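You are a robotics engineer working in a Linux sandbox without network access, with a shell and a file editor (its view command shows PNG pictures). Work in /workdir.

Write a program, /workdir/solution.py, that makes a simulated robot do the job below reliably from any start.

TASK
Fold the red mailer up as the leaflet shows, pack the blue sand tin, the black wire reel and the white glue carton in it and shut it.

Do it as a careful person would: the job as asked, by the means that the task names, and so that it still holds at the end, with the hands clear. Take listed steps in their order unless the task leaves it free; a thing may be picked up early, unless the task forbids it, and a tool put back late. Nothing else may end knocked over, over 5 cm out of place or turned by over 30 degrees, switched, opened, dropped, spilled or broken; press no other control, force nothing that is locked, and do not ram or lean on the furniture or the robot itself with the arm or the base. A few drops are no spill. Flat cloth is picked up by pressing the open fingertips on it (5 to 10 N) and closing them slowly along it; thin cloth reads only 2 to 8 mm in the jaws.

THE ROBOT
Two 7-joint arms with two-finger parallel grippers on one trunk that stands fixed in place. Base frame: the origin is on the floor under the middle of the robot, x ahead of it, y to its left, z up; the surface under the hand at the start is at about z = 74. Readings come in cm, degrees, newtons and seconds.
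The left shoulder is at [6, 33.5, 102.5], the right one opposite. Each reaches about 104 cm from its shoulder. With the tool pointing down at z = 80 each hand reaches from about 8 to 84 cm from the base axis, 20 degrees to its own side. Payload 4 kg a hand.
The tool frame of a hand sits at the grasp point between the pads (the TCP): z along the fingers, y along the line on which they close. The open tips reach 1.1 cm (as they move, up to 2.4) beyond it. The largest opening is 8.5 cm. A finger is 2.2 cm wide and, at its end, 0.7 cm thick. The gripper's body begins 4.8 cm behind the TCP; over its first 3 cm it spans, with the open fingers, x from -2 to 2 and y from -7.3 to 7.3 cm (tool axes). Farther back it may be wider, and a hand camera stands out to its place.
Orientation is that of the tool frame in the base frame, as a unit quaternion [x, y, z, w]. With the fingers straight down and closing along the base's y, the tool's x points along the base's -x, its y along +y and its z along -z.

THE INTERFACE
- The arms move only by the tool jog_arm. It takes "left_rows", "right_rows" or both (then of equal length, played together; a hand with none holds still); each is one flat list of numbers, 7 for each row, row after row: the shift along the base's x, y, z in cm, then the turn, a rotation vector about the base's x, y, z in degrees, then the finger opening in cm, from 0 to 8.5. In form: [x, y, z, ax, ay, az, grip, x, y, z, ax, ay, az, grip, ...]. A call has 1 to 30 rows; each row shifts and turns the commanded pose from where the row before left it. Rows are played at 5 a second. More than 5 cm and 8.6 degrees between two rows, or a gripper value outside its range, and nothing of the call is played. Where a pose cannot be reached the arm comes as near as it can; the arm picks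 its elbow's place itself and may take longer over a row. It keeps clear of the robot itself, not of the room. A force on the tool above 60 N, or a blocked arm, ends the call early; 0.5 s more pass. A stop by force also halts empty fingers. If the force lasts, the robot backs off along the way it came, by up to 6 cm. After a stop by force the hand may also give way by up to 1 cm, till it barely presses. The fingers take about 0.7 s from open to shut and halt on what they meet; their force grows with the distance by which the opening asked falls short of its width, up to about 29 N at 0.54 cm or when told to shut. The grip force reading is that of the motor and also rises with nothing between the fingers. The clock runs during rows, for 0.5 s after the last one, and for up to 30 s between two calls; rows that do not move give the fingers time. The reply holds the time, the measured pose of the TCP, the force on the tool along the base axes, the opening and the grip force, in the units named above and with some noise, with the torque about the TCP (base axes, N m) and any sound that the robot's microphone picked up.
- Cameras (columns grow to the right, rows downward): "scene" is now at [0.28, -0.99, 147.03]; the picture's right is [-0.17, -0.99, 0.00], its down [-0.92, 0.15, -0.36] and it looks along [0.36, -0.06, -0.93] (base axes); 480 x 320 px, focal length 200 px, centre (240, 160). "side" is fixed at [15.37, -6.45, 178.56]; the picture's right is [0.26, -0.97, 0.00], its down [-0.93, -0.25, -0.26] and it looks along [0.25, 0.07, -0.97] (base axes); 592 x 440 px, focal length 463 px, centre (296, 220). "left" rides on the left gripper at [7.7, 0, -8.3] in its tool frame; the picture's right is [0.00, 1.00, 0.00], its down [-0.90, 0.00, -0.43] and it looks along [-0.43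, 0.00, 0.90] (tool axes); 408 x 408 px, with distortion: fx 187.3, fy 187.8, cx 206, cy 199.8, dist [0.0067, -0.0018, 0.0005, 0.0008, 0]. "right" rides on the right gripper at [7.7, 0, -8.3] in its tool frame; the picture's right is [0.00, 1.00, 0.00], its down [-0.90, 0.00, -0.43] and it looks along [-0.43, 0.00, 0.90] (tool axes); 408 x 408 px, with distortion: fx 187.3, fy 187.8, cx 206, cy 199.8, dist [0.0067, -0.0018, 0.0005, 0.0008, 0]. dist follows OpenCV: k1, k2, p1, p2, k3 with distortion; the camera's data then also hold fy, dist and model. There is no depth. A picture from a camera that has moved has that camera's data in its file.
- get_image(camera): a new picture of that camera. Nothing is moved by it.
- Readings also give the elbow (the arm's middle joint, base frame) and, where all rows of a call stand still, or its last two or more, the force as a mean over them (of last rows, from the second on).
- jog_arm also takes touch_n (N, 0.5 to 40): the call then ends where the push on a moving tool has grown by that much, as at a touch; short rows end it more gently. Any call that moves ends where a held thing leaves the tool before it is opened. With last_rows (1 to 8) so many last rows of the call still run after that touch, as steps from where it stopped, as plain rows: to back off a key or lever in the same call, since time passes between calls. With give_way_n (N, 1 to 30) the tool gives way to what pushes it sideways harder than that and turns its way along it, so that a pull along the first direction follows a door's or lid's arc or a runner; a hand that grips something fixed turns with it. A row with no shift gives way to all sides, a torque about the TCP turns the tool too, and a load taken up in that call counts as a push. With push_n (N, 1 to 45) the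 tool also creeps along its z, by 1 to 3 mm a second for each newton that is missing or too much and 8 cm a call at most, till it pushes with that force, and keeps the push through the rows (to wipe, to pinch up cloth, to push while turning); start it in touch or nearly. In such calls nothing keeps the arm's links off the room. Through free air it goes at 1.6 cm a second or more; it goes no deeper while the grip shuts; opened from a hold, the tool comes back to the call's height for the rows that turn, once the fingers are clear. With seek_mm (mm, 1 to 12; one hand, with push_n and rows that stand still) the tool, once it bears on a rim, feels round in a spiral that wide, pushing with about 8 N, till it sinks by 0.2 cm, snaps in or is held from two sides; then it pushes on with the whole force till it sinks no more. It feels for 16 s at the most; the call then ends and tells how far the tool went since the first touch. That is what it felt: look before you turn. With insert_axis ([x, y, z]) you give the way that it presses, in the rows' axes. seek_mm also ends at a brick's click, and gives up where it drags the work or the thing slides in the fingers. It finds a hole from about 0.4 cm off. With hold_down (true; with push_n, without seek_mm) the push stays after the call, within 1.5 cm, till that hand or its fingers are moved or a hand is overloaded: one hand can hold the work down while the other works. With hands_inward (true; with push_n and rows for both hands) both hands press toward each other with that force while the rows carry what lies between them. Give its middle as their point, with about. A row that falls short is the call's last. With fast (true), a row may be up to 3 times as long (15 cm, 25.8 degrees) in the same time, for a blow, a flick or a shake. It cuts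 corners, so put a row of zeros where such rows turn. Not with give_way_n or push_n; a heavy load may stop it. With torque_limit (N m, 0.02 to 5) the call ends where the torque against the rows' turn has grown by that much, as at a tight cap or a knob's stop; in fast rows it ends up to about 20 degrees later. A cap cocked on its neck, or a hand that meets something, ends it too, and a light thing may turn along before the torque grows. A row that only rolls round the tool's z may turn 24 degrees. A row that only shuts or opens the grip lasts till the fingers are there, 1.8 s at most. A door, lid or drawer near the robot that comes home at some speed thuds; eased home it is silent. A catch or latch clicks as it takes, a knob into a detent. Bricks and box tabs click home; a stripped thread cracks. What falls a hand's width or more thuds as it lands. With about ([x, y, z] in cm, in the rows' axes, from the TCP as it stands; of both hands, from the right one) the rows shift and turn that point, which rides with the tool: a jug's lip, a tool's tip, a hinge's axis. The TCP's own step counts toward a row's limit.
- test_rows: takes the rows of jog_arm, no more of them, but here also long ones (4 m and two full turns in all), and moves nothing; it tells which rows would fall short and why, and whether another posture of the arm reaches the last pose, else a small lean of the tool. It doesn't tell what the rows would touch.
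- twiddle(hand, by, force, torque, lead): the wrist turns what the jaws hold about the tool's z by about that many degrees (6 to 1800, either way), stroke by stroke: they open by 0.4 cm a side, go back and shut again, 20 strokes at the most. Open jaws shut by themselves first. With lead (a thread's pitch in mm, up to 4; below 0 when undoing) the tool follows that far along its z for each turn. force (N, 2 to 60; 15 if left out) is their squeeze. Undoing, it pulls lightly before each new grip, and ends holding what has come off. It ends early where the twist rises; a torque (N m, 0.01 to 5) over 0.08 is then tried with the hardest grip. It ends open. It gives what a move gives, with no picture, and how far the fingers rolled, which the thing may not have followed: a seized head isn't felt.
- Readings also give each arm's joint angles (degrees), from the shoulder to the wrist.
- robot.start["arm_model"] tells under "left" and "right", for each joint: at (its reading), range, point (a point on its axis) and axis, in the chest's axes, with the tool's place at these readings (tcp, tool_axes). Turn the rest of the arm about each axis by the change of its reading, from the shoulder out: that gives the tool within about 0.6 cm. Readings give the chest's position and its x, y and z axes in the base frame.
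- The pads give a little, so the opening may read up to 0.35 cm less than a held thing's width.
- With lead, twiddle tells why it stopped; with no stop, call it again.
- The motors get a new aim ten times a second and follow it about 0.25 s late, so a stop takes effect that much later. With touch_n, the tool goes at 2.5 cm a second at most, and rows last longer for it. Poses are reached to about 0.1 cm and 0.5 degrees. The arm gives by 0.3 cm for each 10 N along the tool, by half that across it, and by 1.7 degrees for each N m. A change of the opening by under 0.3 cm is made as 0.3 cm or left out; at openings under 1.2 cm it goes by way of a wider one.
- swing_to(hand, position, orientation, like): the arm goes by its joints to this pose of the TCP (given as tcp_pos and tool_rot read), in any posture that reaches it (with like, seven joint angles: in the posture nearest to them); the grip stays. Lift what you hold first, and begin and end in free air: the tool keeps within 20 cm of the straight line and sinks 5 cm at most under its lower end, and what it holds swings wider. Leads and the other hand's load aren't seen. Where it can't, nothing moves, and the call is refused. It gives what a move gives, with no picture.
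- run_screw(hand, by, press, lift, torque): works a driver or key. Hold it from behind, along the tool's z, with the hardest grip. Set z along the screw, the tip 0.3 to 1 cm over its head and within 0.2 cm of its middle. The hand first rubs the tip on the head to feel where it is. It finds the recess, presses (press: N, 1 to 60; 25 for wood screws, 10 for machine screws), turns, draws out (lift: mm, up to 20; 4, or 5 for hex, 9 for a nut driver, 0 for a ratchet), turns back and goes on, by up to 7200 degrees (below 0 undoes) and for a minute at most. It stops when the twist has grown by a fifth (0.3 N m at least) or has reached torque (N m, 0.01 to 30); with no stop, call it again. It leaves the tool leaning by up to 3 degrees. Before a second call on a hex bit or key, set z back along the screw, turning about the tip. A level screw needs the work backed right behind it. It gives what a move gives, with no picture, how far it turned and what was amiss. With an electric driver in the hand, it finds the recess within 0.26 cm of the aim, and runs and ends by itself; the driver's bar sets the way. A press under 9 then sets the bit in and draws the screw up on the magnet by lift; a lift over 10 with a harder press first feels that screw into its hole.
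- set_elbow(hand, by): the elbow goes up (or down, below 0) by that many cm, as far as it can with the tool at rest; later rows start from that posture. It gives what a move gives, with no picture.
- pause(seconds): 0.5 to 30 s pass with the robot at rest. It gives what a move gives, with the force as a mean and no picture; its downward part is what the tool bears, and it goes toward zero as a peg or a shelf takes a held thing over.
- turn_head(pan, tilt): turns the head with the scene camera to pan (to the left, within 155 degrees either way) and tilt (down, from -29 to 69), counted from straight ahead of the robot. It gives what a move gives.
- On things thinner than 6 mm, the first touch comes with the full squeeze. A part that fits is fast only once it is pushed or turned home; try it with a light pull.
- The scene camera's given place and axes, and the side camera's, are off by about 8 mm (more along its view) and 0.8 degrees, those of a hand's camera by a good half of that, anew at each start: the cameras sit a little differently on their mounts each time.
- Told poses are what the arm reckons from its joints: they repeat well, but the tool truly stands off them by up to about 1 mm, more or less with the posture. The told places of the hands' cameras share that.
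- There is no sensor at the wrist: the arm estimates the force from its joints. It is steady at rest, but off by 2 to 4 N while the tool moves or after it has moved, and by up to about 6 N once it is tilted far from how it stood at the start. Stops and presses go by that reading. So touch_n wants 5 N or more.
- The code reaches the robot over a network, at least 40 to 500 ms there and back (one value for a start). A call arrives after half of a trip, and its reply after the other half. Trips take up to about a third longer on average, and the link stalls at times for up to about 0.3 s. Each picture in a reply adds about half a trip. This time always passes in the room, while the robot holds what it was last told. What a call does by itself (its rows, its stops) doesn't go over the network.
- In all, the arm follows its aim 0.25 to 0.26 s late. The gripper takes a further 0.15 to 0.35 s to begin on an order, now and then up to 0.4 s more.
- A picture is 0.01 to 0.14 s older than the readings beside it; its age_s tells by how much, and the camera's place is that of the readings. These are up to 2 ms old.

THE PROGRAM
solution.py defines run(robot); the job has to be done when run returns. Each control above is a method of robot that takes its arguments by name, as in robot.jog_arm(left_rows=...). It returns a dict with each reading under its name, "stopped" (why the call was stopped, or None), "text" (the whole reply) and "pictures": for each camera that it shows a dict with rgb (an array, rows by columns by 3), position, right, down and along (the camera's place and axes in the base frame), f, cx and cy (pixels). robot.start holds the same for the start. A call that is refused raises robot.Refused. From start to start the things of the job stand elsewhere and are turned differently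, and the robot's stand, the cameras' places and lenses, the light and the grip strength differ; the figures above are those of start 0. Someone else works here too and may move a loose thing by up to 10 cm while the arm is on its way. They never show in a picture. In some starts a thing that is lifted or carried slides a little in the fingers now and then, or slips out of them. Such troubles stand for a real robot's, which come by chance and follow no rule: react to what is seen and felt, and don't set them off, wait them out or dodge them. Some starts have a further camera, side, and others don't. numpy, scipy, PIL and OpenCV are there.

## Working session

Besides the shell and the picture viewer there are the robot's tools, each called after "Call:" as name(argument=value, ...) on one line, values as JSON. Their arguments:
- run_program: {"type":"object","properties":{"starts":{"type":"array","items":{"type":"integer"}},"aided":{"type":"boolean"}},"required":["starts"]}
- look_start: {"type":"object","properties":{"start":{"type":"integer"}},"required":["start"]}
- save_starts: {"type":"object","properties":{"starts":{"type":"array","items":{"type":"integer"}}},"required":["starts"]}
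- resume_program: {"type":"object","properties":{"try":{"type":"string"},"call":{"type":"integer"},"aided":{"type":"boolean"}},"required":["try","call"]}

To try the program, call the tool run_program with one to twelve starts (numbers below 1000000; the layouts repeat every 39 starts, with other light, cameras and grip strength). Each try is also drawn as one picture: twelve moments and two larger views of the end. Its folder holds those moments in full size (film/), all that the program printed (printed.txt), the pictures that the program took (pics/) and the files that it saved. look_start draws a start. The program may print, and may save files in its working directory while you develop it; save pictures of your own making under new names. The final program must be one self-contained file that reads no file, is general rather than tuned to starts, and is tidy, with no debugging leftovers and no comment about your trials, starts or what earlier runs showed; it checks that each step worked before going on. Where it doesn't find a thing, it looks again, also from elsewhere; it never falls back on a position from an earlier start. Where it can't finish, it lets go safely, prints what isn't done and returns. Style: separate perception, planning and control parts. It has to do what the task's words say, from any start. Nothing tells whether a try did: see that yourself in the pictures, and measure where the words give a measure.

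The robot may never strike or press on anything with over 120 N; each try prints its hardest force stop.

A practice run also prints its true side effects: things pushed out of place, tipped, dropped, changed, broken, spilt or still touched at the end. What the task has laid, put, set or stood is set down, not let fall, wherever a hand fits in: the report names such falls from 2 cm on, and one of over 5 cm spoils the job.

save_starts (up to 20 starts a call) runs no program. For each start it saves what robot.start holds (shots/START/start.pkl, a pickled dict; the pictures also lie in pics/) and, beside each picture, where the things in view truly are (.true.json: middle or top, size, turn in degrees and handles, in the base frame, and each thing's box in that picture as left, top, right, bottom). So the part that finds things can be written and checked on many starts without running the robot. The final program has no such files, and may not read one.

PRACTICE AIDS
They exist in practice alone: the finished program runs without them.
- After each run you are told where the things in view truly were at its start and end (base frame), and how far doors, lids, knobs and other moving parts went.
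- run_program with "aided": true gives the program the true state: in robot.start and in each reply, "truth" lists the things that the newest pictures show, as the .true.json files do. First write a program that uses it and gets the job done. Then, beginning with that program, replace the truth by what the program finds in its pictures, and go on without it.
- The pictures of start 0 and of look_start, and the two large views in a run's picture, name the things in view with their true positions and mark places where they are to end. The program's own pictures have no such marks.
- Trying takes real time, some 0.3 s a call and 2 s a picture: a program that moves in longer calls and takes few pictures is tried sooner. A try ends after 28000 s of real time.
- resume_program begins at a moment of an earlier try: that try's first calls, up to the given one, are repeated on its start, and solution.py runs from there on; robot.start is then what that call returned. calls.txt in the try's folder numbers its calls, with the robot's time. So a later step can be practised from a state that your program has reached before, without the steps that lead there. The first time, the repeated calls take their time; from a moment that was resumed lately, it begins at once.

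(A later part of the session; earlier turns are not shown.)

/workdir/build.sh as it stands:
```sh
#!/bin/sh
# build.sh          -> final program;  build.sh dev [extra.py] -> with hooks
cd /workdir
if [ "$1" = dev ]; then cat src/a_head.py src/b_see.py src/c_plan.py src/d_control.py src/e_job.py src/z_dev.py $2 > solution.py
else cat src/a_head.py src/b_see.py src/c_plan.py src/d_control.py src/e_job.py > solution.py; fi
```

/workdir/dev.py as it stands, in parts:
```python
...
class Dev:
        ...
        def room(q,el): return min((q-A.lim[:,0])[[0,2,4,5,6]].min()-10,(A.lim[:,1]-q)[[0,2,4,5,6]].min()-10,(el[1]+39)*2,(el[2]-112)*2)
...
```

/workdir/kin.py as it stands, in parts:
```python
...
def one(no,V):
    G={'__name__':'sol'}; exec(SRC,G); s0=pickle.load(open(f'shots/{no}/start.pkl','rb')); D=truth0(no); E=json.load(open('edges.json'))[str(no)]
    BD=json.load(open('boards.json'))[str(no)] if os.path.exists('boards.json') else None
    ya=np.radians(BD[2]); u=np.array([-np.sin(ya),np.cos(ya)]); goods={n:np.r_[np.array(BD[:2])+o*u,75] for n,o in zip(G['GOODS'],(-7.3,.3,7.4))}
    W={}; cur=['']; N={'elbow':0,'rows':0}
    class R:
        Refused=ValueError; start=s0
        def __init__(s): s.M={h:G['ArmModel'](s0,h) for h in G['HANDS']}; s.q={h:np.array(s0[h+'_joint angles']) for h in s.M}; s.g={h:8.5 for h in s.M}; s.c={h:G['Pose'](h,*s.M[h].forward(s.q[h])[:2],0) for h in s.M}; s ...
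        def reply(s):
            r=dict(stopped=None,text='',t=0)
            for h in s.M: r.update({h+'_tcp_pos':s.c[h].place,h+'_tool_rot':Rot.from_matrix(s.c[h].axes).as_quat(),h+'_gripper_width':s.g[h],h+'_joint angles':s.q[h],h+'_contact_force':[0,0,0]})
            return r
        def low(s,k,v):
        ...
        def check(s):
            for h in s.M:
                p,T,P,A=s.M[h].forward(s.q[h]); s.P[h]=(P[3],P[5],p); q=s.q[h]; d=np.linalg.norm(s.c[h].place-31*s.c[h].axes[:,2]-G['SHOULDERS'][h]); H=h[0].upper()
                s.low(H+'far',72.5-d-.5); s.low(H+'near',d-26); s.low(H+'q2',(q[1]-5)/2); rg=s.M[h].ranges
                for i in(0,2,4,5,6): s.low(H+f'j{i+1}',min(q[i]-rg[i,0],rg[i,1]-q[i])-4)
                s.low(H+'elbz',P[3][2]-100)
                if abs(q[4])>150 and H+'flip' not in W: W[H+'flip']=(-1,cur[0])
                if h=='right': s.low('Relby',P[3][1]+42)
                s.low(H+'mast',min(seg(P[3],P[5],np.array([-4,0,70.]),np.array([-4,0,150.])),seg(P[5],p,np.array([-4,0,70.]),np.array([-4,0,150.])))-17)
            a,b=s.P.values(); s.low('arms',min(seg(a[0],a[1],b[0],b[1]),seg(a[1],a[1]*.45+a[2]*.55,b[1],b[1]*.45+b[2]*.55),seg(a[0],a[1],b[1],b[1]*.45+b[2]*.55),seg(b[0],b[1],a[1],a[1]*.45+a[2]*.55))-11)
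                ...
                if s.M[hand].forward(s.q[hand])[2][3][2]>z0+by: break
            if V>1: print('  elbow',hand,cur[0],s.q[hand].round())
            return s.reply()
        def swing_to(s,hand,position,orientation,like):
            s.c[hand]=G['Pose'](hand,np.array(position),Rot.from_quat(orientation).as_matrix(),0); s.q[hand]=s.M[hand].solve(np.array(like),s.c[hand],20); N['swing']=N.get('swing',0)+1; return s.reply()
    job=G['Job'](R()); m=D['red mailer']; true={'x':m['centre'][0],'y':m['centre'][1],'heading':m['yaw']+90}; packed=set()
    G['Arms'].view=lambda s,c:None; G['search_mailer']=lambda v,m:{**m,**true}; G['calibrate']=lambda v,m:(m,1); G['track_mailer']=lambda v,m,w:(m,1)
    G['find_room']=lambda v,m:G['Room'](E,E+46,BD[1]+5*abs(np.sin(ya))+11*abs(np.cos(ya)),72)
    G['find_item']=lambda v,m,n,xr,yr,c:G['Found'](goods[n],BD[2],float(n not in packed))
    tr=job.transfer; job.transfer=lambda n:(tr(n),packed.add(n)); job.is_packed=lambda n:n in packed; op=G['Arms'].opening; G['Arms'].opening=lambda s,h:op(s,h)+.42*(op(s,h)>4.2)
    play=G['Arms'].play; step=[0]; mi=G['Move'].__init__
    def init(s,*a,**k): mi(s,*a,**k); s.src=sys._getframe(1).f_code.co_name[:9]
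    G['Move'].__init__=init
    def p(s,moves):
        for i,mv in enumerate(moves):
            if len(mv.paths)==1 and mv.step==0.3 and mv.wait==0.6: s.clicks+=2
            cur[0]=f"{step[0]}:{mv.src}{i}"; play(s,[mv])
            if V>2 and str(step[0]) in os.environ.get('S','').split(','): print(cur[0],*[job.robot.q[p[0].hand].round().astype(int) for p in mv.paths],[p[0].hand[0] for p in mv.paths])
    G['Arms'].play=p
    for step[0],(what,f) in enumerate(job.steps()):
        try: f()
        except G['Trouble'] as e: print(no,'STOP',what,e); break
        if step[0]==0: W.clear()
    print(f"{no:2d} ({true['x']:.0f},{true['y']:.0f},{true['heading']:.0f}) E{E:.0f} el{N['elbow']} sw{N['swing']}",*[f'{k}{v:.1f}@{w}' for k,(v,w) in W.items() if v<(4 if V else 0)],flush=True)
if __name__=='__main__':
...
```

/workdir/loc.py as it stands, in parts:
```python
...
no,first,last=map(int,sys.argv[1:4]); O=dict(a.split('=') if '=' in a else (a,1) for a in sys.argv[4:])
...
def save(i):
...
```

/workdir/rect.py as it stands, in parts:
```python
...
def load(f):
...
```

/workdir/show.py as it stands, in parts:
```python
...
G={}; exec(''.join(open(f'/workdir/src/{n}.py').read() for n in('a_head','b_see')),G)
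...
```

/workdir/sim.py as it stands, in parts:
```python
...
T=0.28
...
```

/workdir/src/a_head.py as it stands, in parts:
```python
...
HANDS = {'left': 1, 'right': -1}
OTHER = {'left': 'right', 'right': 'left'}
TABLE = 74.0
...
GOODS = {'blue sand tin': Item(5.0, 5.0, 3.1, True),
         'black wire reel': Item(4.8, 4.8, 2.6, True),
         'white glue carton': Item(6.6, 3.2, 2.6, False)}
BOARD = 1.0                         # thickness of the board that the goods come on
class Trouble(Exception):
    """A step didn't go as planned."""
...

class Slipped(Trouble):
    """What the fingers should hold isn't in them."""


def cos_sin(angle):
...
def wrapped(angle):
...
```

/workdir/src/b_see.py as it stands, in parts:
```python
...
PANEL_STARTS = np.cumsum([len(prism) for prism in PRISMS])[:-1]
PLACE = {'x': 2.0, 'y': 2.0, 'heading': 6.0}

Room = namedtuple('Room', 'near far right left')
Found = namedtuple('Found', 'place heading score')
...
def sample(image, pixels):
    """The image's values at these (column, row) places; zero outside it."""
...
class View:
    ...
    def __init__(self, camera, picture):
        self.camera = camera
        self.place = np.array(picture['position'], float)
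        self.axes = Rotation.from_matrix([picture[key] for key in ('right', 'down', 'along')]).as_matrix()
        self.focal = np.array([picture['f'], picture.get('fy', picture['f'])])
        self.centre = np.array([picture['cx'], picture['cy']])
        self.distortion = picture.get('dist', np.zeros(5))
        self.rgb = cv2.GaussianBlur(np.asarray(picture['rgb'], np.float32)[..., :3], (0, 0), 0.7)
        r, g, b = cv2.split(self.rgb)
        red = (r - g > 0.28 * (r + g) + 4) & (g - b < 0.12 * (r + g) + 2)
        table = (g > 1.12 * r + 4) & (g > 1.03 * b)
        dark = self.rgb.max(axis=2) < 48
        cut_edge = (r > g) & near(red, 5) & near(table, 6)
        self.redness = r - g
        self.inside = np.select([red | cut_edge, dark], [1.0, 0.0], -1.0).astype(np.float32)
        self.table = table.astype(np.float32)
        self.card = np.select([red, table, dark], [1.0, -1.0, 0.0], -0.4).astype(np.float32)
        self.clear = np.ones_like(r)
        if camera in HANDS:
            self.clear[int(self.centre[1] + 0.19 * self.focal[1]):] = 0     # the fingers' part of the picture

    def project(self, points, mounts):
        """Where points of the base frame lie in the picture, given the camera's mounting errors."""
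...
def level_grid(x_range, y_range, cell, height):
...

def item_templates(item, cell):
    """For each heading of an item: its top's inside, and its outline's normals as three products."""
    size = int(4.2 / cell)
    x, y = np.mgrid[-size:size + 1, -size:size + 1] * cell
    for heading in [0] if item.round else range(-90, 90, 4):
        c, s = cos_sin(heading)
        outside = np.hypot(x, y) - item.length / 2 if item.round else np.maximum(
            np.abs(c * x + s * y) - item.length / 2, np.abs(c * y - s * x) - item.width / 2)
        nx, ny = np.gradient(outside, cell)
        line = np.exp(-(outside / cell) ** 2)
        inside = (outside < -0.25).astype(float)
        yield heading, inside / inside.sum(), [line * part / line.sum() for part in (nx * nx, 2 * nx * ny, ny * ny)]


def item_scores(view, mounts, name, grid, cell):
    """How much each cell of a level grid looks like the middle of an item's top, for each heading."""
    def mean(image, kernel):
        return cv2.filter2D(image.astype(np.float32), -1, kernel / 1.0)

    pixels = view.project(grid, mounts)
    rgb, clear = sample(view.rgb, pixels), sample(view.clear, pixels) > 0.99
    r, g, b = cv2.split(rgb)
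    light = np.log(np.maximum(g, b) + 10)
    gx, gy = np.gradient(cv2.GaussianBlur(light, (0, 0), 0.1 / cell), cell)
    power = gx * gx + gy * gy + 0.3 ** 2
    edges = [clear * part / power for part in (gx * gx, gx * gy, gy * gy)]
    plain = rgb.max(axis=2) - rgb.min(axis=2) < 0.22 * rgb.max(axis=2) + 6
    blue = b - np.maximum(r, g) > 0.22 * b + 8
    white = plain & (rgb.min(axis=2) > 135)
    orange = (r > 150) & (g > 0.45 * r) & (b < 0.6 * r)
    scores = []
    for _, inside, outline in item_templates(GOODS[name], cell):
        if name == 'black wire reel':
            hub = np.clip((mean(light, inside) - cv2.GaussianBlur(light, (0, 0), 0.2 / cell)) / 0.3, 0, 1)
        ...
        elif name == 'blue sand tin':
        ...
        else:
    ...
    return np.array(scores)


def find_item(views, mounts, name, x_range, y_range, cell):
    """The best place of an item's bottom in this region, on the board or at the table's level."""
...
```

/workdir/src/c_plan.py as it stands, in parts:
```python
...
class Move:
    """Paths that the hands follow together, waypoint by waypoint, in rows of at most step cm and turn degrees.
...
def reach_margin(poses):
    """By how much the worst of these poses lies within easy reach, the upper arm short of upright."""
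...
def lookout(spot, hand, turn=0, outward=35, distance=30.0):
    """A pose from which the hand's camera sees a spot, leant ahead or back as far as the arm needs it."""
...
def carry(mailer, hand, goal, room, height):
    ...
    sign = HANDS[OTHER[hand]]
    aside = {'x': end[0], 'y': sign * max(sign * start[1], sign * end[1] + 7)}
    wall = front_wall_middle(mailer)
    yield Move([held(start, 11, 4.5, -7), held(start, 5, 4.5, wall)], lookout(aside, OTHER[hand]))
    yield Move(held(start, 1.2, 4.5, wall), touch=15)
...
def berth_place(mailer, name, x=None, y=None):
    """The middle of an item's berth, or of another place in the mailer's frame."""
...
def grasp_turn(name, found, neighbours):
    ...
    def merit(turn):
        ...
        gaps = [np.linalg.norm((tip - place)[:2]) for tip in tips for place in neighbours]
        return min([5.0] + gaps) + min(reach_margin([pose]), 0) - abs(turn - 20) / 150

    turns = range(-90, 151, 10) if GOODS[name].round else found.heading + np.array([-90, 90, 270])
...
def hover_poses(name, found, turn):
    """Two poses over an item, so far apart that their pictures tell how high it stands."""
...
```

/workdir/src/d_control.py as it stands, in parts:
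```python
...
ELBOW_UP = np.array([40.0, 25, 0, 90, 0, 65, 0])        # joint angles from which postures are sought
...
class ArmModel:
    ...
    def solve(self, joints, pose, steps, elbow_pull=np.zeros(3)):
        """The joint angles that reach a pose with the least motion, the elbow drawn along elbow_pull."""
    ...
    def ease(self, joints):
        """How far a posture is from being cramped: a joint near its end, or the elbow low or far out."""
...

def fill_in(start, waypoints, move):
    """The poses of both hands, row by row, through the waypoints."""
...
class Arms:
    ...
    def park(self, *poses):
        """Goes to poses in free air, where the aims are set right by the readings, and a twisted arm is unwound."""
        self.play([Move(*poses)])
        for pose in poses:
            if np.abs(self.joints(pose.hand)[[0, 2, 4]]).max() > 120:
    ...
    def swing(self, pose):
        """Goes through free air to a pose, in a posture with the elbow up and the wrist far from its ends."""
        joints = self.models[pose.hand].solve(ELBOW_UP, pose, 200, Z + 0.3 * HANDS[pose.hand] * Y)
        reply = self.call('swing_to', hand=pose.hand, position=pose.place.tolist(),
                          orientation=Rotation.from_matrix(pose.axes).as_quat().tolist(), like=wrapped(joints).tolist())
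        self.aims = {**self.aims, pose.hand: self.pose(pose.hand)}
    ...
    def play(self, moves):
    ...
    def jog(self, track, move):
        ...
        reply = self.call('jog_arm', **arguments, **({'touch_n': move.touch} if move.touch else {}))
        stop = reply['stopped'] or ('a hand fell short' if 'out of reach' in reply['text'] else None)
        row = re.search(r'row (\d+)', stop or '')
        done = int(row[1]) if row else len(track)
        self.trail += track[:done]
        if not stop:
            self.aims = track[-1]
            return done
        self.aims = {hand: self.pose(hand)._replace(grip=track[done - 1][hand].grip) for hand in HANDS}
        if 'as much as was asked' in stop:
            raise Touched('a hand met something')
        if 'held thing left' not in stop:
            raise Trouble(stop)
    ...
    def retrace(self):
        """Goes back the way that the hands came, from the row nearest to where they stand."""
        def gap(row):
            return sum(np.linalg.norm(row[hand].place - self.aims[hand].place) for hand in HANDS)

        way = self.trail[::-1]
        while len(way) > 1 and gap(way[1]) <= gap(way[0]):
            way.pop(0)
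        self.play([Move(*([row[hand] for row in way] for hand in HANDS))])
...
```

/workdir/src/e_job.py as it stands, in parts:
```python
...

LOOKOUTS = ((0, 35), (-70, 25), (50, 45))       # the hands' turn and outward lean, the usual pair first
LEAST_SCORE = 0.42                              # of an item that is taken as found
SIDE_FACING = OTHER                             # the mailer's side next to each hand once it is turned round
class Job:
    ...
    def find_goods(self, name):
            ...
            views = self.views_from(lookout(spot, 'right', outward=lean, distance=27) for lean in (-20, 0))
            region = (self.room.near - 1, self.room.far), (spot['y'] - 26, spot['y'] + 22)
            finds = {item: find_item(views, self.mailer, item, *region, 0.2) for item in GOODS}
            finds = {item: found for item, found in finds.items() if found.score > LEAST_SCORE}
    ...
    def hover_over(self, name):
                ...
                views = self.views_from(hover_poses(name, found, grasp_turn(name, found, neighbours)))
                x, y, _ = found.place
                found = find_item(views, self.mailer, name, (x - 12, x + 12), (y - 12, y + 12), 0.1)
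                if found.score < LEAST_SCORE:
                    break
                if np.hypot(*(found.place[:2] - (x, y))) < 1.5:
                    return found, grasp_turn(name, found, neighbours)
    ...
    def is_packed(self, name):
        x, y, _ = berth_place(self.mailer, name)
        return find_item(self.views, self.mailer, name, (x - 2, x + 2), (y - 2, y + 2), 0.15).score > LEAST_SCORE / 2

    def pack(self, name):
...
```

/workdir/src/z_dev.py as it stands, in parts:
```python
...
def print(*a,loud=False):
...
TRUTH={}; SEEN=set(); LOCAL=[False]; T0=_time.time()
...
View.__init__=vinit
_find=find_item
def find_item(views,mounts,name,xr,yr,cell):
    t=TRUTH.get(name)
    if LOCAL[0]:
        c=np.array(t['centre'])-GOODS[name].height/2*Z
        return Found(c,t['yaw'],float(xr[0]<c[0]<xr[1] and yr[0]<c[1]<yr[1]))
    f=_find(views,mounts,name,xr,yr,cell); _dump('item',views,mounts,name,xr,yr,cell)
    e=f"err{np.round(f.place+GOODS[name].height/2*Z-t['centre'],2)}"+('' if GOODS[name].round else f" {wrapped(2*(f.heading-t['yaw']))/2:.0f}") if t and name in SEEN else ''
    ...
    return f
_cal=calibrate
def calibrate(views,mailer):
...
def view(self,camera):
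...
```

View /workdir/v/a.png

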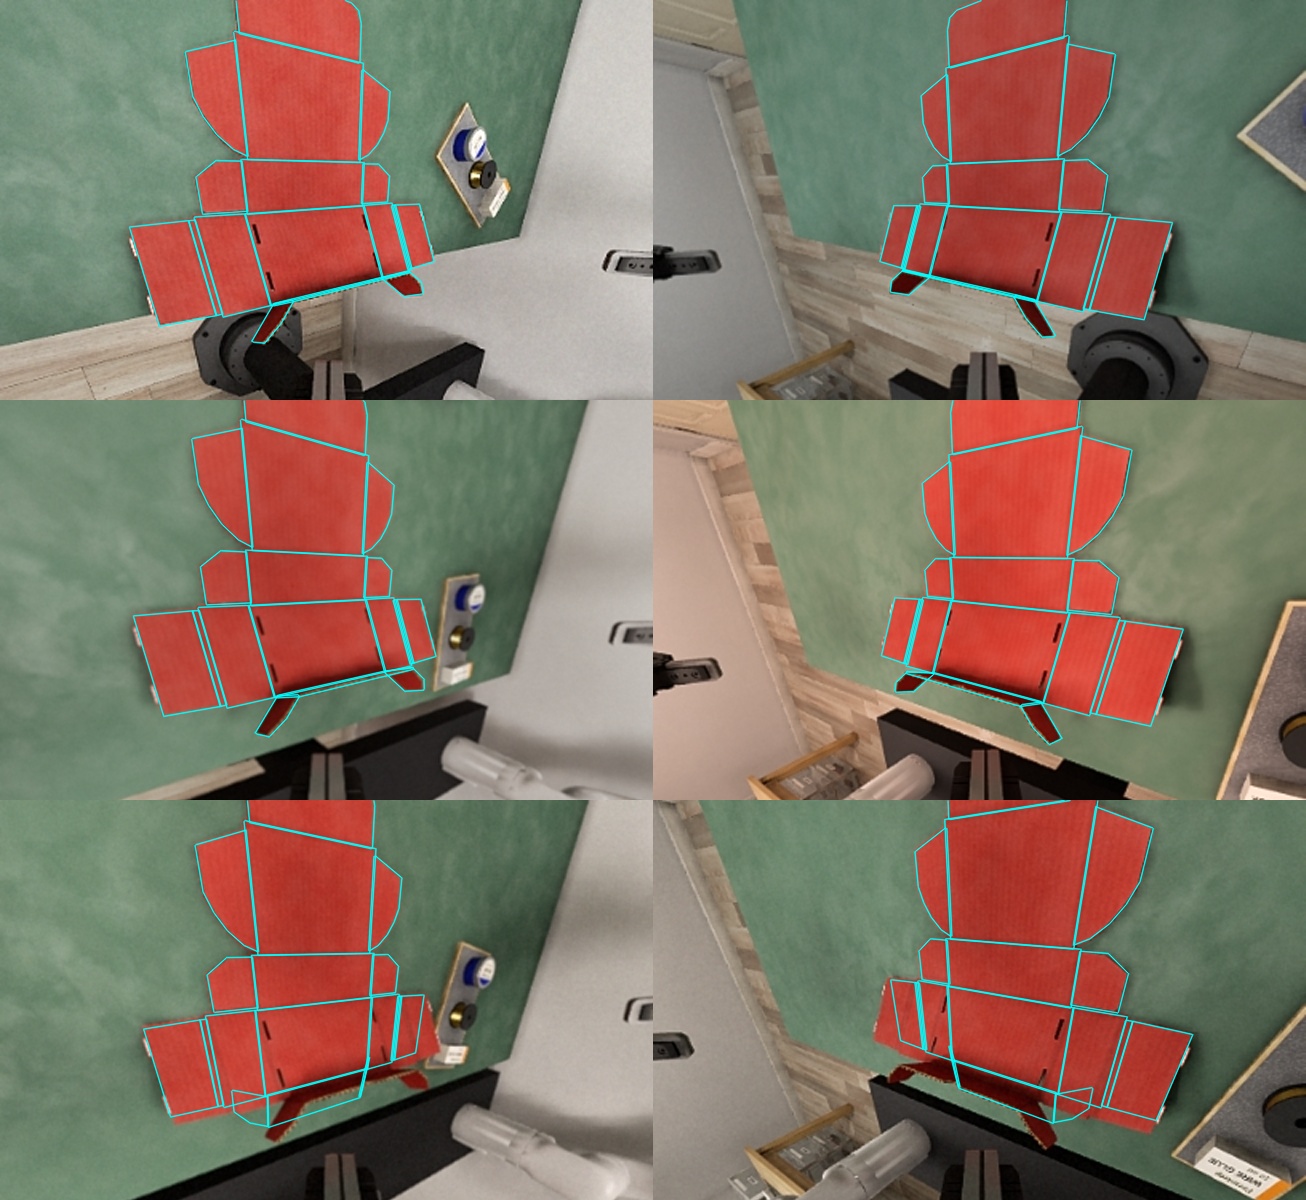

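```bash
cd /workdir; cat > /tmp/w.py <<'E'
import sys,pickle,json,numpy as np,cv2
sys.path.insert(0,'/workdir')
from show import G
BD=json.load(open('boards.json')); E=json.load(open('edges.json')); out={}
for k in range(39):
    st=pickle.load(open(f'shots/{k}/start.pkl','rb'))
    grid=G['level_grid']((E[str(k)]+3,E[str(k)]+50),(-90,0),0.5,74.0)
    ys=[]
    for c in st['pictures']:
        v=G['View'](c,st['pictures'][c]); t=G['sample'](v.table,v.project(grid,{}))>0.5
        t=cv2.morphologyEx(t.astype(np.uint8),cv2.MORPH_OPEN,np.ones((5,5),np.uint8))>0
        ys.append(grid[t][:,1].min(initial=0))
    out[k]=float(np.median(sorted(ys)[:2]))
    print(k,np.round(sorted(ys)[:3]),'board y',round(BD[str(k)][1]),end=' | ' if k%3<2 else '\n')
json.dump(out,open('walls.json','w'))
E
python /tmp/w.py
```

```text
0 [-50. -50. -50.] board y -25 | 1 [-50. -50. -49.] board y -22 | 2 [-50. -48. -48.] board y -22
3 [-59. -58. -57.] board y -28 | 4 [-49. -48. -48.] board y -25 | 5 [-50. -49. -48.] board y -23
6 [-50. -48. -48.] board y -25 | 7 [-50. -49. -42.] board y -20 | 8 [-49. -48. -48.] board y -22
9 [-54. -54. -34.] board y -23 | 10 [-49. -49. -48.] board y -17 | 11 [-50. -49. -47.] board y -17
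12 [-50. -49. -48.] board y -22 | 13 [-50. -48. -48.] board y -20 | 14 [-50. -49. -48.] board y -21
15 [-50. -49. -48.] board y -23 | 16 [-60. -60. -58.] board y -35 | 17 [-50. -48. -46.] board y -24
18 [-50. -50. -48.] board y -26 | 19 [-55. -54. -54.] board y -26 | 20 [-60. -60. -59.] board y -32
21 [-54. -54. -53.] board y -20 | 22 [-50. -48. -48.] board y -15 | 23 [-49. -49. -48.] board y -20
24 [-50. -49. -48.] board y -22 | 25 [-50. -50. -49.] board y -24 | 26 [-49. -48. -46.] board y -16
27 [-49. -48. -48.] board y -22 | 28 [-50. -50. -48.] board y -22 | 29 [-50. -50. -48.] board y -21
30 [-60. -58. -57.] board y -25 | 31 [-50. -49. -47.] board y -20 | 32 [-50. -50. -49.] board y -22
33 [-50. -50. -50.] board y -21 | 34 [-50. -50. -48.] board y -25 | 35 [-50. -49. -48.] board y -20
36 [-55. -55. -54.] board y -30 | 37 [-50. -48. -46.] board y -19 | 38 [-49. -49. -48.] board y -24
```

```bash
cd /workdir; python - <<'E'
def sub(f,a,b):
    s=open(f).read(); assert s.count(a)==1,(f,a,s.count(a)); open(f,'w').write(s.replace(a,b))
sub('src/a_head.py','''class Slipped(Trouble):''','''class FellShort(Trouble):
    """An arm came only near to a pose."""


class Slipped(Trouble):''')
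sub('src/d_control.py','''        self.play([Move(*poses)])
        for pose in poses:''','''        with suppress(FellShort):
            self.play([Move(*poses)])
        for pose in poses:''')
sub('src/d_control.py','''        joints = self.models[pose.hand].solve(ELBOW_UP, pose, 200, Z + 0.3 * HANDS[pose.hand] * Y)
''','''        model = self.models[pose.hand]
        postures = [wrapped(model.solve(ELBOW_UP, pose, 200, Z + outward * HANDS[pose.hand] * Y))
                    for outward in (0.3, 0.15, 0, -0.15)]
        joints = max(postures, key=lambda joints: min(model.ease(joints), 0))
''')
sub('src/d_control.py','like=wrapped(joints).tolist())','like=joints.tolist())')
sub('src/d_control.py','''        stop = reply['stopped'] or ('a hand fell short' if 'out of reach' in reply['text'] else None)
        row = re.search(r'row (\\d+)', stop or '')
        done = int(row[1]) if row else len(track)
        self.trail += track[:done]
        if not stop:
            self.aims = track[-1]
            return done
        self.aims = {hand: self.pose(hand)._replace(grip=track[done - 1][hand].grip) for hand in HANDS}
''','''        stop = reply['stopped']
        row = re.search(r'row (\\d+)', stop or '')
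        done = int(row[1]) if row else len(track)
        self.trail += track[:done]
        if not stop and 'out of reach' not in reply['text']:
            self.aims = track[-1]
            return done
        self.aims = {hand: self.pose(hand)._replace(grip=track[done - 1][hand].grip) for hand in HANDS}
        if not stop:
            raise FellShort('a hand fell short')
''')
sub('src/e_job.py','(50, 45))','(50, 40))')
sub('src/c_plan.py','''        return min([5.0] + gaps) + min(reach_margin([pose]), 0) - abs(turn - 20) / 150
''','''        margin = reach_margin([pose, *hover_poses(name, found, turn)])
        return min([5.0] + gaps) + min(margin, 0) - abs(turn - 20) / 150
''')
E
cat > evi.py <<'E'
"""evi.py runs..: re-runs find_item on dumped views"""
import sys,pickle,glob,os,numpy as np
G={}; exec(''.join(open(f'/workdir/src/{n}.py').read() for n in('a_head','b_see')),G); G['cv2'].setNumThreads(1)
def one(f):
    raws,(m,name,xr,yr,cell),T,SEEN=pickle.load(open(f,'rb'))
    if name not in T: return
    r=G['find_item']([G['View'](*r) for r in raws],m,name,xr,yr,cell); t=T[name]; c=np.array(t['centre'])-G['GOODS'][name].height/2*G['Z']
    return f,name.split()[-1],cell,r.place-c,r.score,bool(xr[0]<c[0]<xr[1] and yr[0]<c[1]<yr[1]),c,G['wrapped'](2*(r.heading-t['yaw']))/2
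if __name__=='__main__':
    F=sorted(f for r in sys.argv[1:] for f in glob.glob(f'runs/{r}*/*item.pkl'))
    from multiprocessing import Pool
    with Pool(2) as P: O=[o for o in P.map(one,F,4) if o]
    for cell in(0.2,0.1,0.15):
      for n in('tin','reel','carton'):
        A=[o for o in O if o[2]==cell and o[1]==n]; here=lambda o:o[5] and(o[6][2]>74.6 or cell==0.15)
        P=[o for o in A if here(o)]; N=[o for o in A if not here(o)]
        if P:
          E=np.array([o[3] for o in P]); print(cell,n,len(P),'max',abs(E).max(0).round(2),'rms',np.sqrt((E**2).mean(0)).round(2),'wrong level',int((abs(E[:,2])>0.5).sum()),'score',np.percentile([o[4] for o in P],[0,50]).round(2),'| absent',len(N),round(max([o[4] for o in N]+[0]),2),*(['hd',round(max(abs(o[7]) for o in P))] if n=='carton' else []))
E
python evi.py 026
```

```text
0.2 tin 10 max [0.4  0.1  0.95] rms [0.17 0.09 0.3 ] wrong level 1 score [0.85 0.9 ] | absent 9 0.15
0.2 reel 14 max [0.2 0.2 0. ] rms [0.16 0.08 0.  ] wrong level 0 score [0.58 0.63] | absent 5 0.53
0.2 carton 19 max [0.2 0.2 0. ] rms [0.15 0.1  0.  ] wrong level 0 score [0.64 0.78] | absent 0 0 hd 2
0.1 tin 4 max [0.3  0.2  0.95] rms [0.23 0.13 0.67] wrong level 2 score [0.82 0.86] | absent 0 0
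0.1 reel 4 max [0.3 0.3 0. ] rms [0.21 0.19 0.  ] wrong level 0 score [0.77 0.79] | absent 0 0
0.1 carton 5 max [0.3 0.3 0. ] rms [0.21 0.23 0.  ] wrong level 0 score [0.76 0.84] | absent 0 0 hd 2
0.15 tin 4 max [0.28 0.33 0.75] rms [0.18 0.24 0.66] wrong level 3 score [0.5  0.55] | absent 11 0.0
0.15 reel 4 max [0.12 0.44 0.3 ] rms [0.08 0.28 0.3 ] wrong level 0 score [0.39 0.42] | absent 4 0.0
0.15 carton 4 max [0.38 1.48 0.7 ] rms [0.22 1.36 0.7 ] wrong level 4 score [0.54 0.68] | absent 5 0.0 hd 7
```

```bash
cd /workdir; cat > /tmp/t4.py <<'E'
import sys,pickle,glob,numpy as np,cv2
sys.path.insert(0,'/workdir')
from evi import G,one
from PIL import Image
ims=[]
for f in sorted(glob.glob('runs/026*/*item.pkl')):
    raws,(m,name,xr,yr,cell),T,SEEN=pickle.load(open(f,'rb'))
    if ('reel' in name and cell==0.2 and T[name]['centre'][2]<76) or ('tin' in name and cell==0.1 and len(ims)<99 and '34' in f):
        o=one(f); p=o[3]+o[6]; print(f,name,round(o[4],2),p.round(1))
        if o[4]>0.45:
            row=[]
            for r in raws:
                v=G['View'](*r); a=np.ascontiguousarray(r[1]['rgb'][...,:3]); it=G['GOODS'][name]
                a=cv2.resize(a,None,fx=1.5,fy=1.5); t=np.linspace(0,6.28,40); c=p+it.height*G['Z']+it.length/2*np.c_[np.cos(t),np.sin(t),0*t]
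                cv2.polylines(a,[(v.project(c,m)*1.5).round().astype(np.int32)],True,(255,0,255),1); row.append(a[:380])
            ims.append(np.hstack(row))
Image.fromarray(np.vstack(ims)).save('v/a.png')
E
python /tmp/t4.py
```

```text
runs/026_start13/034_item.pkl black wire reel 0.48 [ 18.9 -14.2  74. ]
runs/026_start22/034_item.pkl black wire reel 0.53 [ 17.  -16.5  75. ]
runs/026_start34/023_item.pkl blue sand tin 0.9 [ 67.6 -32.3  74. ]
runs/026_start34/035_item.pkl black wire reel 0.37 [ 48.  -25.5  75. ]
runs/026_start34/041_item.pkl black wire reel 0.38 [ 48.  -25.9  75. ]
runs/026_start9/033_item.pkl black wire reel 0.29 [ 23.5 -26.7  75. ]
```

View /workdir/v/a.png

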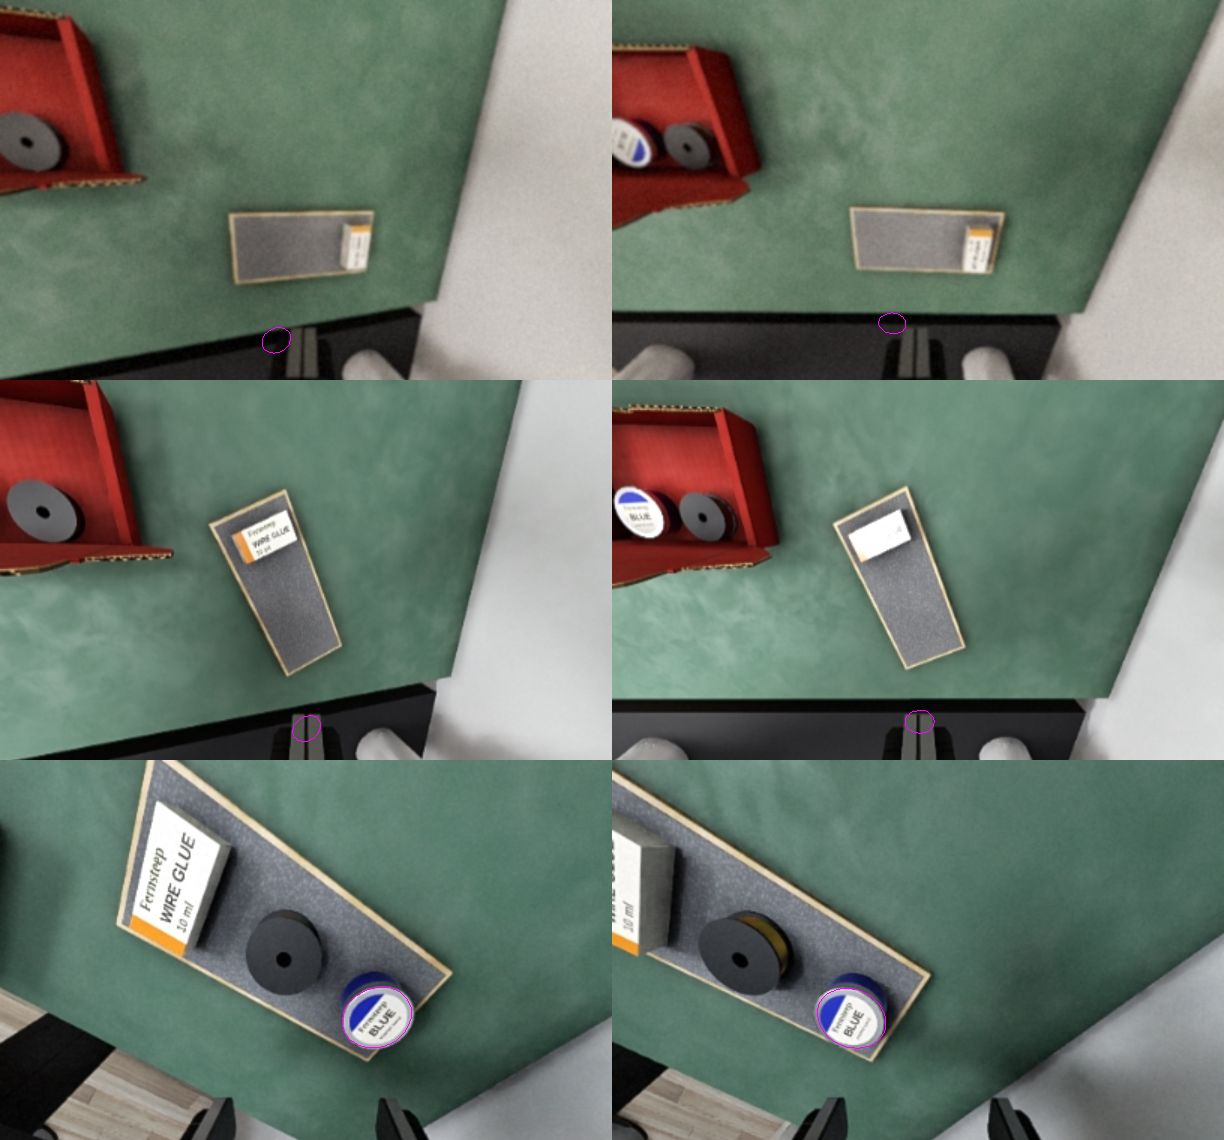

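```bash
cd /workdir; python - <<'E'
def sub(f,a,b):
    s=open(f).read(); assert s.count(a)==1,(f,a,s.count(a)); open(f,'w').write(s.replace(a,b))
s=open('src/b_see.py').read()
i=s.index('def find_item(')
s=s[:i]+'''def match_item(views, mounts, name, region, cell, level):
    """The best place for the middle of an item that stands on a level, within a region's x and y ranges."""
    item, rim = GOODS[name], int(TEMPLATE_REACH / cell)
    grid = level_grid(*(np.array(region) + (-rim * cell, rim * cell)), cell, level + item.height)
    scores = np.mean([item_scores(view, mounts, name, grid, cell) for view in views], axis=0)[:, rim:-rim, rim:-rim]
    k, i, j = np.unravel_index(np.argmax(scores), scores.shape)
    return Found(grid[rim + i, rim + j] - item.height * Z, item_headings(item)[k], scores[k, i, j])


def find_item(views, mounts, name, region, cell):
    """Finds an item on the board, or on the table if that is what shows round it."""
    found = match_item(views, mounts, name, region, cell, TABLE + BOARD)
    ring = found.place + 3.9 * np.array([[(*cos_sin(angle), 0) for angle in range(0, 360, 5)]])
    bare = np.mean([sample(view.table, view.project(ring, mounts)) for view in views])
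    return match_item(views, mounts, name, region, cell, TABLE) if bare > 0.3 else found


def square_round(place, reach):
    return [(value - reach, value + reach) for value in place[:2]]

'''
s=s.replace('''def item_templates(item, cell):''','''def item_headings(item):
    return [0] if item.round else range(-90, 90, 4)


def item_templates(item, cell):''')
s=s.replace("    size = int(4.2 / cell)\n","    size = int(TEMPLATE_REACH / cell)\n")
s=s.replace("for heading in [0] if item.round else range(-90, 90, 4):","for heading in item_headings(item):")
s=s.replace("yield heading, inside /","yield inside /").replace("for _, inside, outline in item_templates","for inside, outline in item_templates")
s=s.replace("PLACE = {'x': 2.0, 'y': 2.0, 'heading': 6.0}\n","PLACE = {'x': 2.0, 'y': 2.0, 'heading': 6.0}       # with their usual doubts\nTEMPLATE_REACH = 4.2\n")
s=s.replace("""        self.clear = np.ones_like(r)
        if camera in HANDS:
            self.clear[int(self.centre[1] + 0.19 * self.focal[1]):] = 0     # the fingers' part of the picture
""","""        down, across = (np.indices(r.shape).T - self.centre[::-1]).T / self.focal[0]
        fingers = (camera in HANDS) & ((down > 0.19) | (down > 0.08) & (np.abs(across) < 0.09))
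        self.clear = (~fingers).astype(np.float32)
""")
open('src/b_see.py','w').write(s)
sub('src/e_job.py',"region = (self.room.near - 1, self.room.far), (spot['y'] - 26, spot['y'] + 22)","region = (self.room.near + 1, self.room.far), (spot['y'] - 24, spot['y'] + 20)")
sub('src/e_job.py',"item, *region, 0.2)","item, region, 0.2)")
sub('src/e_job.py',"""                x, y, _ = found.place
                found = find_item(views, self.mailer, name, (x - 12, x + 12), (y - 12, y + 12), 0.1)
""","""                before, found = found, find_item(views, self.mailer, name, square_round(found.place, 11), 0.1)
""")
sub('src/e_job.py',"np.hypot(*(found.place[:2] - (x, y))) < 1.5","np.hypot(*(found.place - before.place)[:2]) < 1.5")
sub('src/e_job.py',"""        x, y, _ = berth_place(self.mailer, name)
        return find_item(self.views, self.mailer, name, (x - 2, x + 2), (y - 2, y + 2), 0.15).score > LEAST_SCORE / 2
""","""        berth = berth_place(self.mailer, name)
        return match_item(self.views, self.mailer, name, square_round(berth, 2), 0.15, berth[2]).score > LEAST_SCORE / 2
""")
sub('src/z_dev.py','''_find=find_item
def find_item(views,mounts,name,xr,yr,cell):
    t=TRUTH.get(name)
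''','''_find=match_item
def match_item(views,mounts,name,region,cell,level):
    t=TRUTH.get(name); xr,yr=region
''')
sub('src/z_dev.py',"f=_find(views,mounts,name,xr,yr,cell); _dump","f=_find(views,mounts,name,region,cell,level); _dump")
sub('src/z_dev.py',"_cal=calibrate","""_fi=find_item
def find_item(views,mounts,name,region,cell): return match_item(views,mounts,name,region,cell,0) if LOCAL[0] else _fi(views,mounts,name,region,cell)
_cal=calibrate""")
sub('evi.py',"r=G['find_item']([G['View'](*r) for r in raws],m,name,xr,yr,cell);","V=[G['View'](*r) for r in raws]; xr=(xr[0]+2*(cell==0.2 and '026' in f),xr[1]); r=G['find_item'](V,m,name,(xr,yr),cell) if cell!=0.15 else G['match_item'](V,m,name,(xr,yr),cell,74.28);")
sub('kin.py',"lambda v,m,n,xr,yr,c:","lambda v,m,n,r,c:")
E
python evi.py 026
```

```text
0.2 tin 10 max [0.4  0.3  0.05] rms [0.17 0.13 0.05] wrong level 0 score [0.84 0.9 ] | absent 9 0.15
0.2 reel 14 max [0.2 0.2 0. ] rms [0.16 0.08 0.  ] wrong level 0 score [0.58 0.63] | absent 5 0.23
0.2 carton 19 max [0.2 0.2 0. ] rms [0.15 0.1  0.  ] wrong level 0 score [0.64 0.75] | absent 0 0 hd 2
0.1 tin 4 max [0.3  0.2  0.05] rms [0.23 0.16 0.05] wrong level 0 score [0.82 0.83] | absent 0 0
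0.1 reel 4 max [0.3 0.3 0. ] rms [0.21 0.19 0.  ] wrong level 0 score [0.77 0.79] | absent 0 0
0.1 carton 5 max [0.3 0.3 0. ] rms [0.21 0.23 0.  ] wrong level 0 score [0.76 0.84] | absent 0 0 hd 2
0.15 tin 4 max [0.17 0.28 0.03] rms [0.12 0.2  0.03] wrong level 0 score [0.79 0.97] | absent 11 0.0
0.15 reel 4 max [0.12 0.24 0.02] rms [0.07 0.15 0.02] wrong level 0 score [0.66 0.72] | absent 4 0.0
0.15 carton 4 max [0.12 0.27 0.02] rms [0.07 0.19 0.02] wrong level 0 score [0.9  0.91] | absent 5 0.11 hd 2
```

```bash
cd /workdir; sed -i 's/^LEAST_SCORE = 0.42 /LEAST_SCORE = 0.35 /; s/score > LEAST_SCORE \/ 2/score > LEAST_SCORE/' src/e_job.py; python - <<'E'
s=open('kin.py').read()
s=s.replace("if h=='right': s.low('Relby',P[3][1]+42)","if h=='right': s.low('Relby',P[3][1]-WALL-7.5); s.low('Rwry',min(P[4][1],P[5][1],P[6][1],(p+10*T[:,0]-8*T[:,2])[1]+3)-WALL-6)")
s=s.replace("    W={}; cur","    WALL=json.load(open('walls.json'))[str(no)]+1\n    W={}; cur")
s=s.replace("N['swing']=N.get('swing',0)+1; return","N['swing']=N.get('swing',0)+1; cur[0]='swing'; (N['swing']>1 and s.check()); return")
s=s.replace("        if step[0]==0: W.clear()\n","")
open('kin.py','w').write(s)
E
export OMP_NUM_THREADS=1; time python kin.py 2>&1 | cut -c1-170
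```

```text
 0 (34,18,22) E20 el6 sw2 Rq2-0.7@9:park0 arms-0.7@13:shut_lid1
 1 (50,18,18) E38 el5 sw2
 3 (43,3,-8) E29 el5 sw2 Rmast-0.0@1:lift_fron3
 2 (63,14,4) E50 el8 sw2 Rwry-1.8@7:carry0
 4 (42,12,-33) E30 el7 sw2
 5 (60,14,13) E49 el7 sw2 Rwry-0.6@7:carry0
 6 (52,14,-9) E42 el6 sw2
 7 (50,17,-15) E39 el6 sw2
 8 (30,5,0) E20 el6 sw2 Rmast-7.3@1:lift_fron3
 9 (36,6,-11) E26 el7 sw2 Rnear-1.5@9:pick_up1 Rq2-0.6@9:park0 Rmast-0.5@1:lift_fron3
10 (39,12,20) E24 el8 sw2
11 (34,13,18) E20 el5 sw2 Rmast-2.8@1:lift_fron3
12 (45,14,17) E29 el5 sw2
13 (32,16,-2) E19 el6 sw2 Rfar-0.6@3:carry5 Rq2-1.5@9:park0 Rmast-9.0@1:lift_fron3
14 (44,16,4) E28 el6 sw2 Rmast-2.2@1:lift_fron3
15 (53,12,20) E40 el5 sw2
17 (52,8,-30) E38 el5 sw2
16 (40,1,23) E24 el4 sw2
18 (43,19,-5) E29 el6 sw2
19 (39,13,-35) E24 el5 sw2
20 (40,8,-5) E26 el5 sw2
21 (45,12,19) E29 el7 sw2
22 (33,15,6) E20 el9 sw2 Rmast-8.7@1:lift_fron3
23 (45,16,11) E29 el5 sw2
24 (53,14,-24) E40 el5 sw2
25 (45,18,20) E30 el8 sw2
26 (35,17,5) E19 el5 sw2 Rnear-1.0@9:pick_up1 Rq2-1.3@9:park0 Rmast-1.9@1:lift_fron3
27 (44,11,-34) E28 el5 sw2
28 (62,15,-14) E50 el9 sw2 Rfar-0.6@7:release1
29 (34,10,-16) E19 el6 sw2 Rfar-0.9@3:carry5 Rmast-2.1@1:lift_fron3
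30 (40,4,5) E28 el5 sw2
31 (33,9,-4) E20 el7 sw2 Rnear-0.8@9:pick_up1 Rq2-1.9@9:park0 Rmast-2.7@1:lift_fron3
32 (49,17,-8) E40 el6 sw2
33 (36,19,-22) E24 el5 sw2
34 (63,10,-26) E51 el7 sw2 Rfar-0.0@11:take_hold0
35 (32,10,-33) E19 el7 sw2 Rq2-0.5@9:park0 Rmast-0.7@1:lift_fron3
36 (35,-1,20) E25 el4 sw2
37 (34,11,29) E20 el5 sw2 Lq2-3.8@1:park0
38 (55,11,6) E40 el5 sw2
real	2m59.749s
user	5m49.743s
sys	0m0.366s
```

```bash
cd /workdir; python - <<'E'
def sub(f,a,b):
    s=open(f).read(); assert s.count(a)==1,(f,a,s.count(a)); open(f,'w').write(s.replace(a,b))
sub('src/a_head.py','''class FellShort(Trouble):
    """An arm came only near to a pose."""


''','')
sub('src/d_control.py','''        with suppress(FellShort):
            self.play([Move(*poses)])
''','''        self.play([Move(*poses)])
''')
sub('src/d_control.py','''        if not stop:
            raise FellShort('a hand fell short')
''','''        if not stop:
            if gap_between(self.aims, track[-1]) > 2.5:
                raise Trouble('a hand fell short')
            return done
''')
sub('src/d_control.py','''        def gap(row):
            return sum(np.linalg.norm(row[hand].place - self.aims[hand].place) for hand in HANDS)

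        way = self.trail[::-1]
        while len(way) > 1 and gap(way[1]) <= gap(way[0]):
''','''        way = self.trail[::-1]
        while len(way) > 1 and gap_between(self.aims, way[1]) <= gap_between(self.aims, way[0]):
''')
sub('src/d_control.py','''def fill_in(''','''def gap_between(first, second):
    return sum(np.linalg.norm(first[hand].place - second[hand].place) for hand in HANDS)


def fill_in(''')
sub('src/c_plan.py',"sign * max(sign * start[1], sign * end[1] + 7)}","sign * max(sign * start[1] + 5, sign * end[1] + 11)}")
sub('src/c_plan.py',"lookout(aside, OTHER[hand]))","lookout(aside, OTHER[hand], outward=25))")
E
export OMP_NUM_THREADS=1; python kin.py 2 5 0 28 | cut -c1-170; ./build.sh dev; python loc.py 38 0 13 nosave | tail -5 | cut -c1-200; ./build.sh dev
```

```text
 5 (60,14,13) E49 el7 sw2
 2 (63,14,4) E50 el8 sw2
 0 (34,18,22) E20 el6 sw2 Rq2-0.7@9:park0 arms-0.7@13:shut_lid1
28 (62,15,-14) E50 el9 sw2 Rfar-0.6@7:transfer0
[13] shut the lid t=589
 see2 t=605 (49.3,12.0,270) q=1.00 fw=89
   elbow left t=611 [ 25  17 136] [ 40  36   3  67  18  92 -39]
 see2 t=637 (49.3,11.8,270) q=1.00 lid=92 tf=88 llw=88 rlw=88
real 55 sim 637 fmax 34
```

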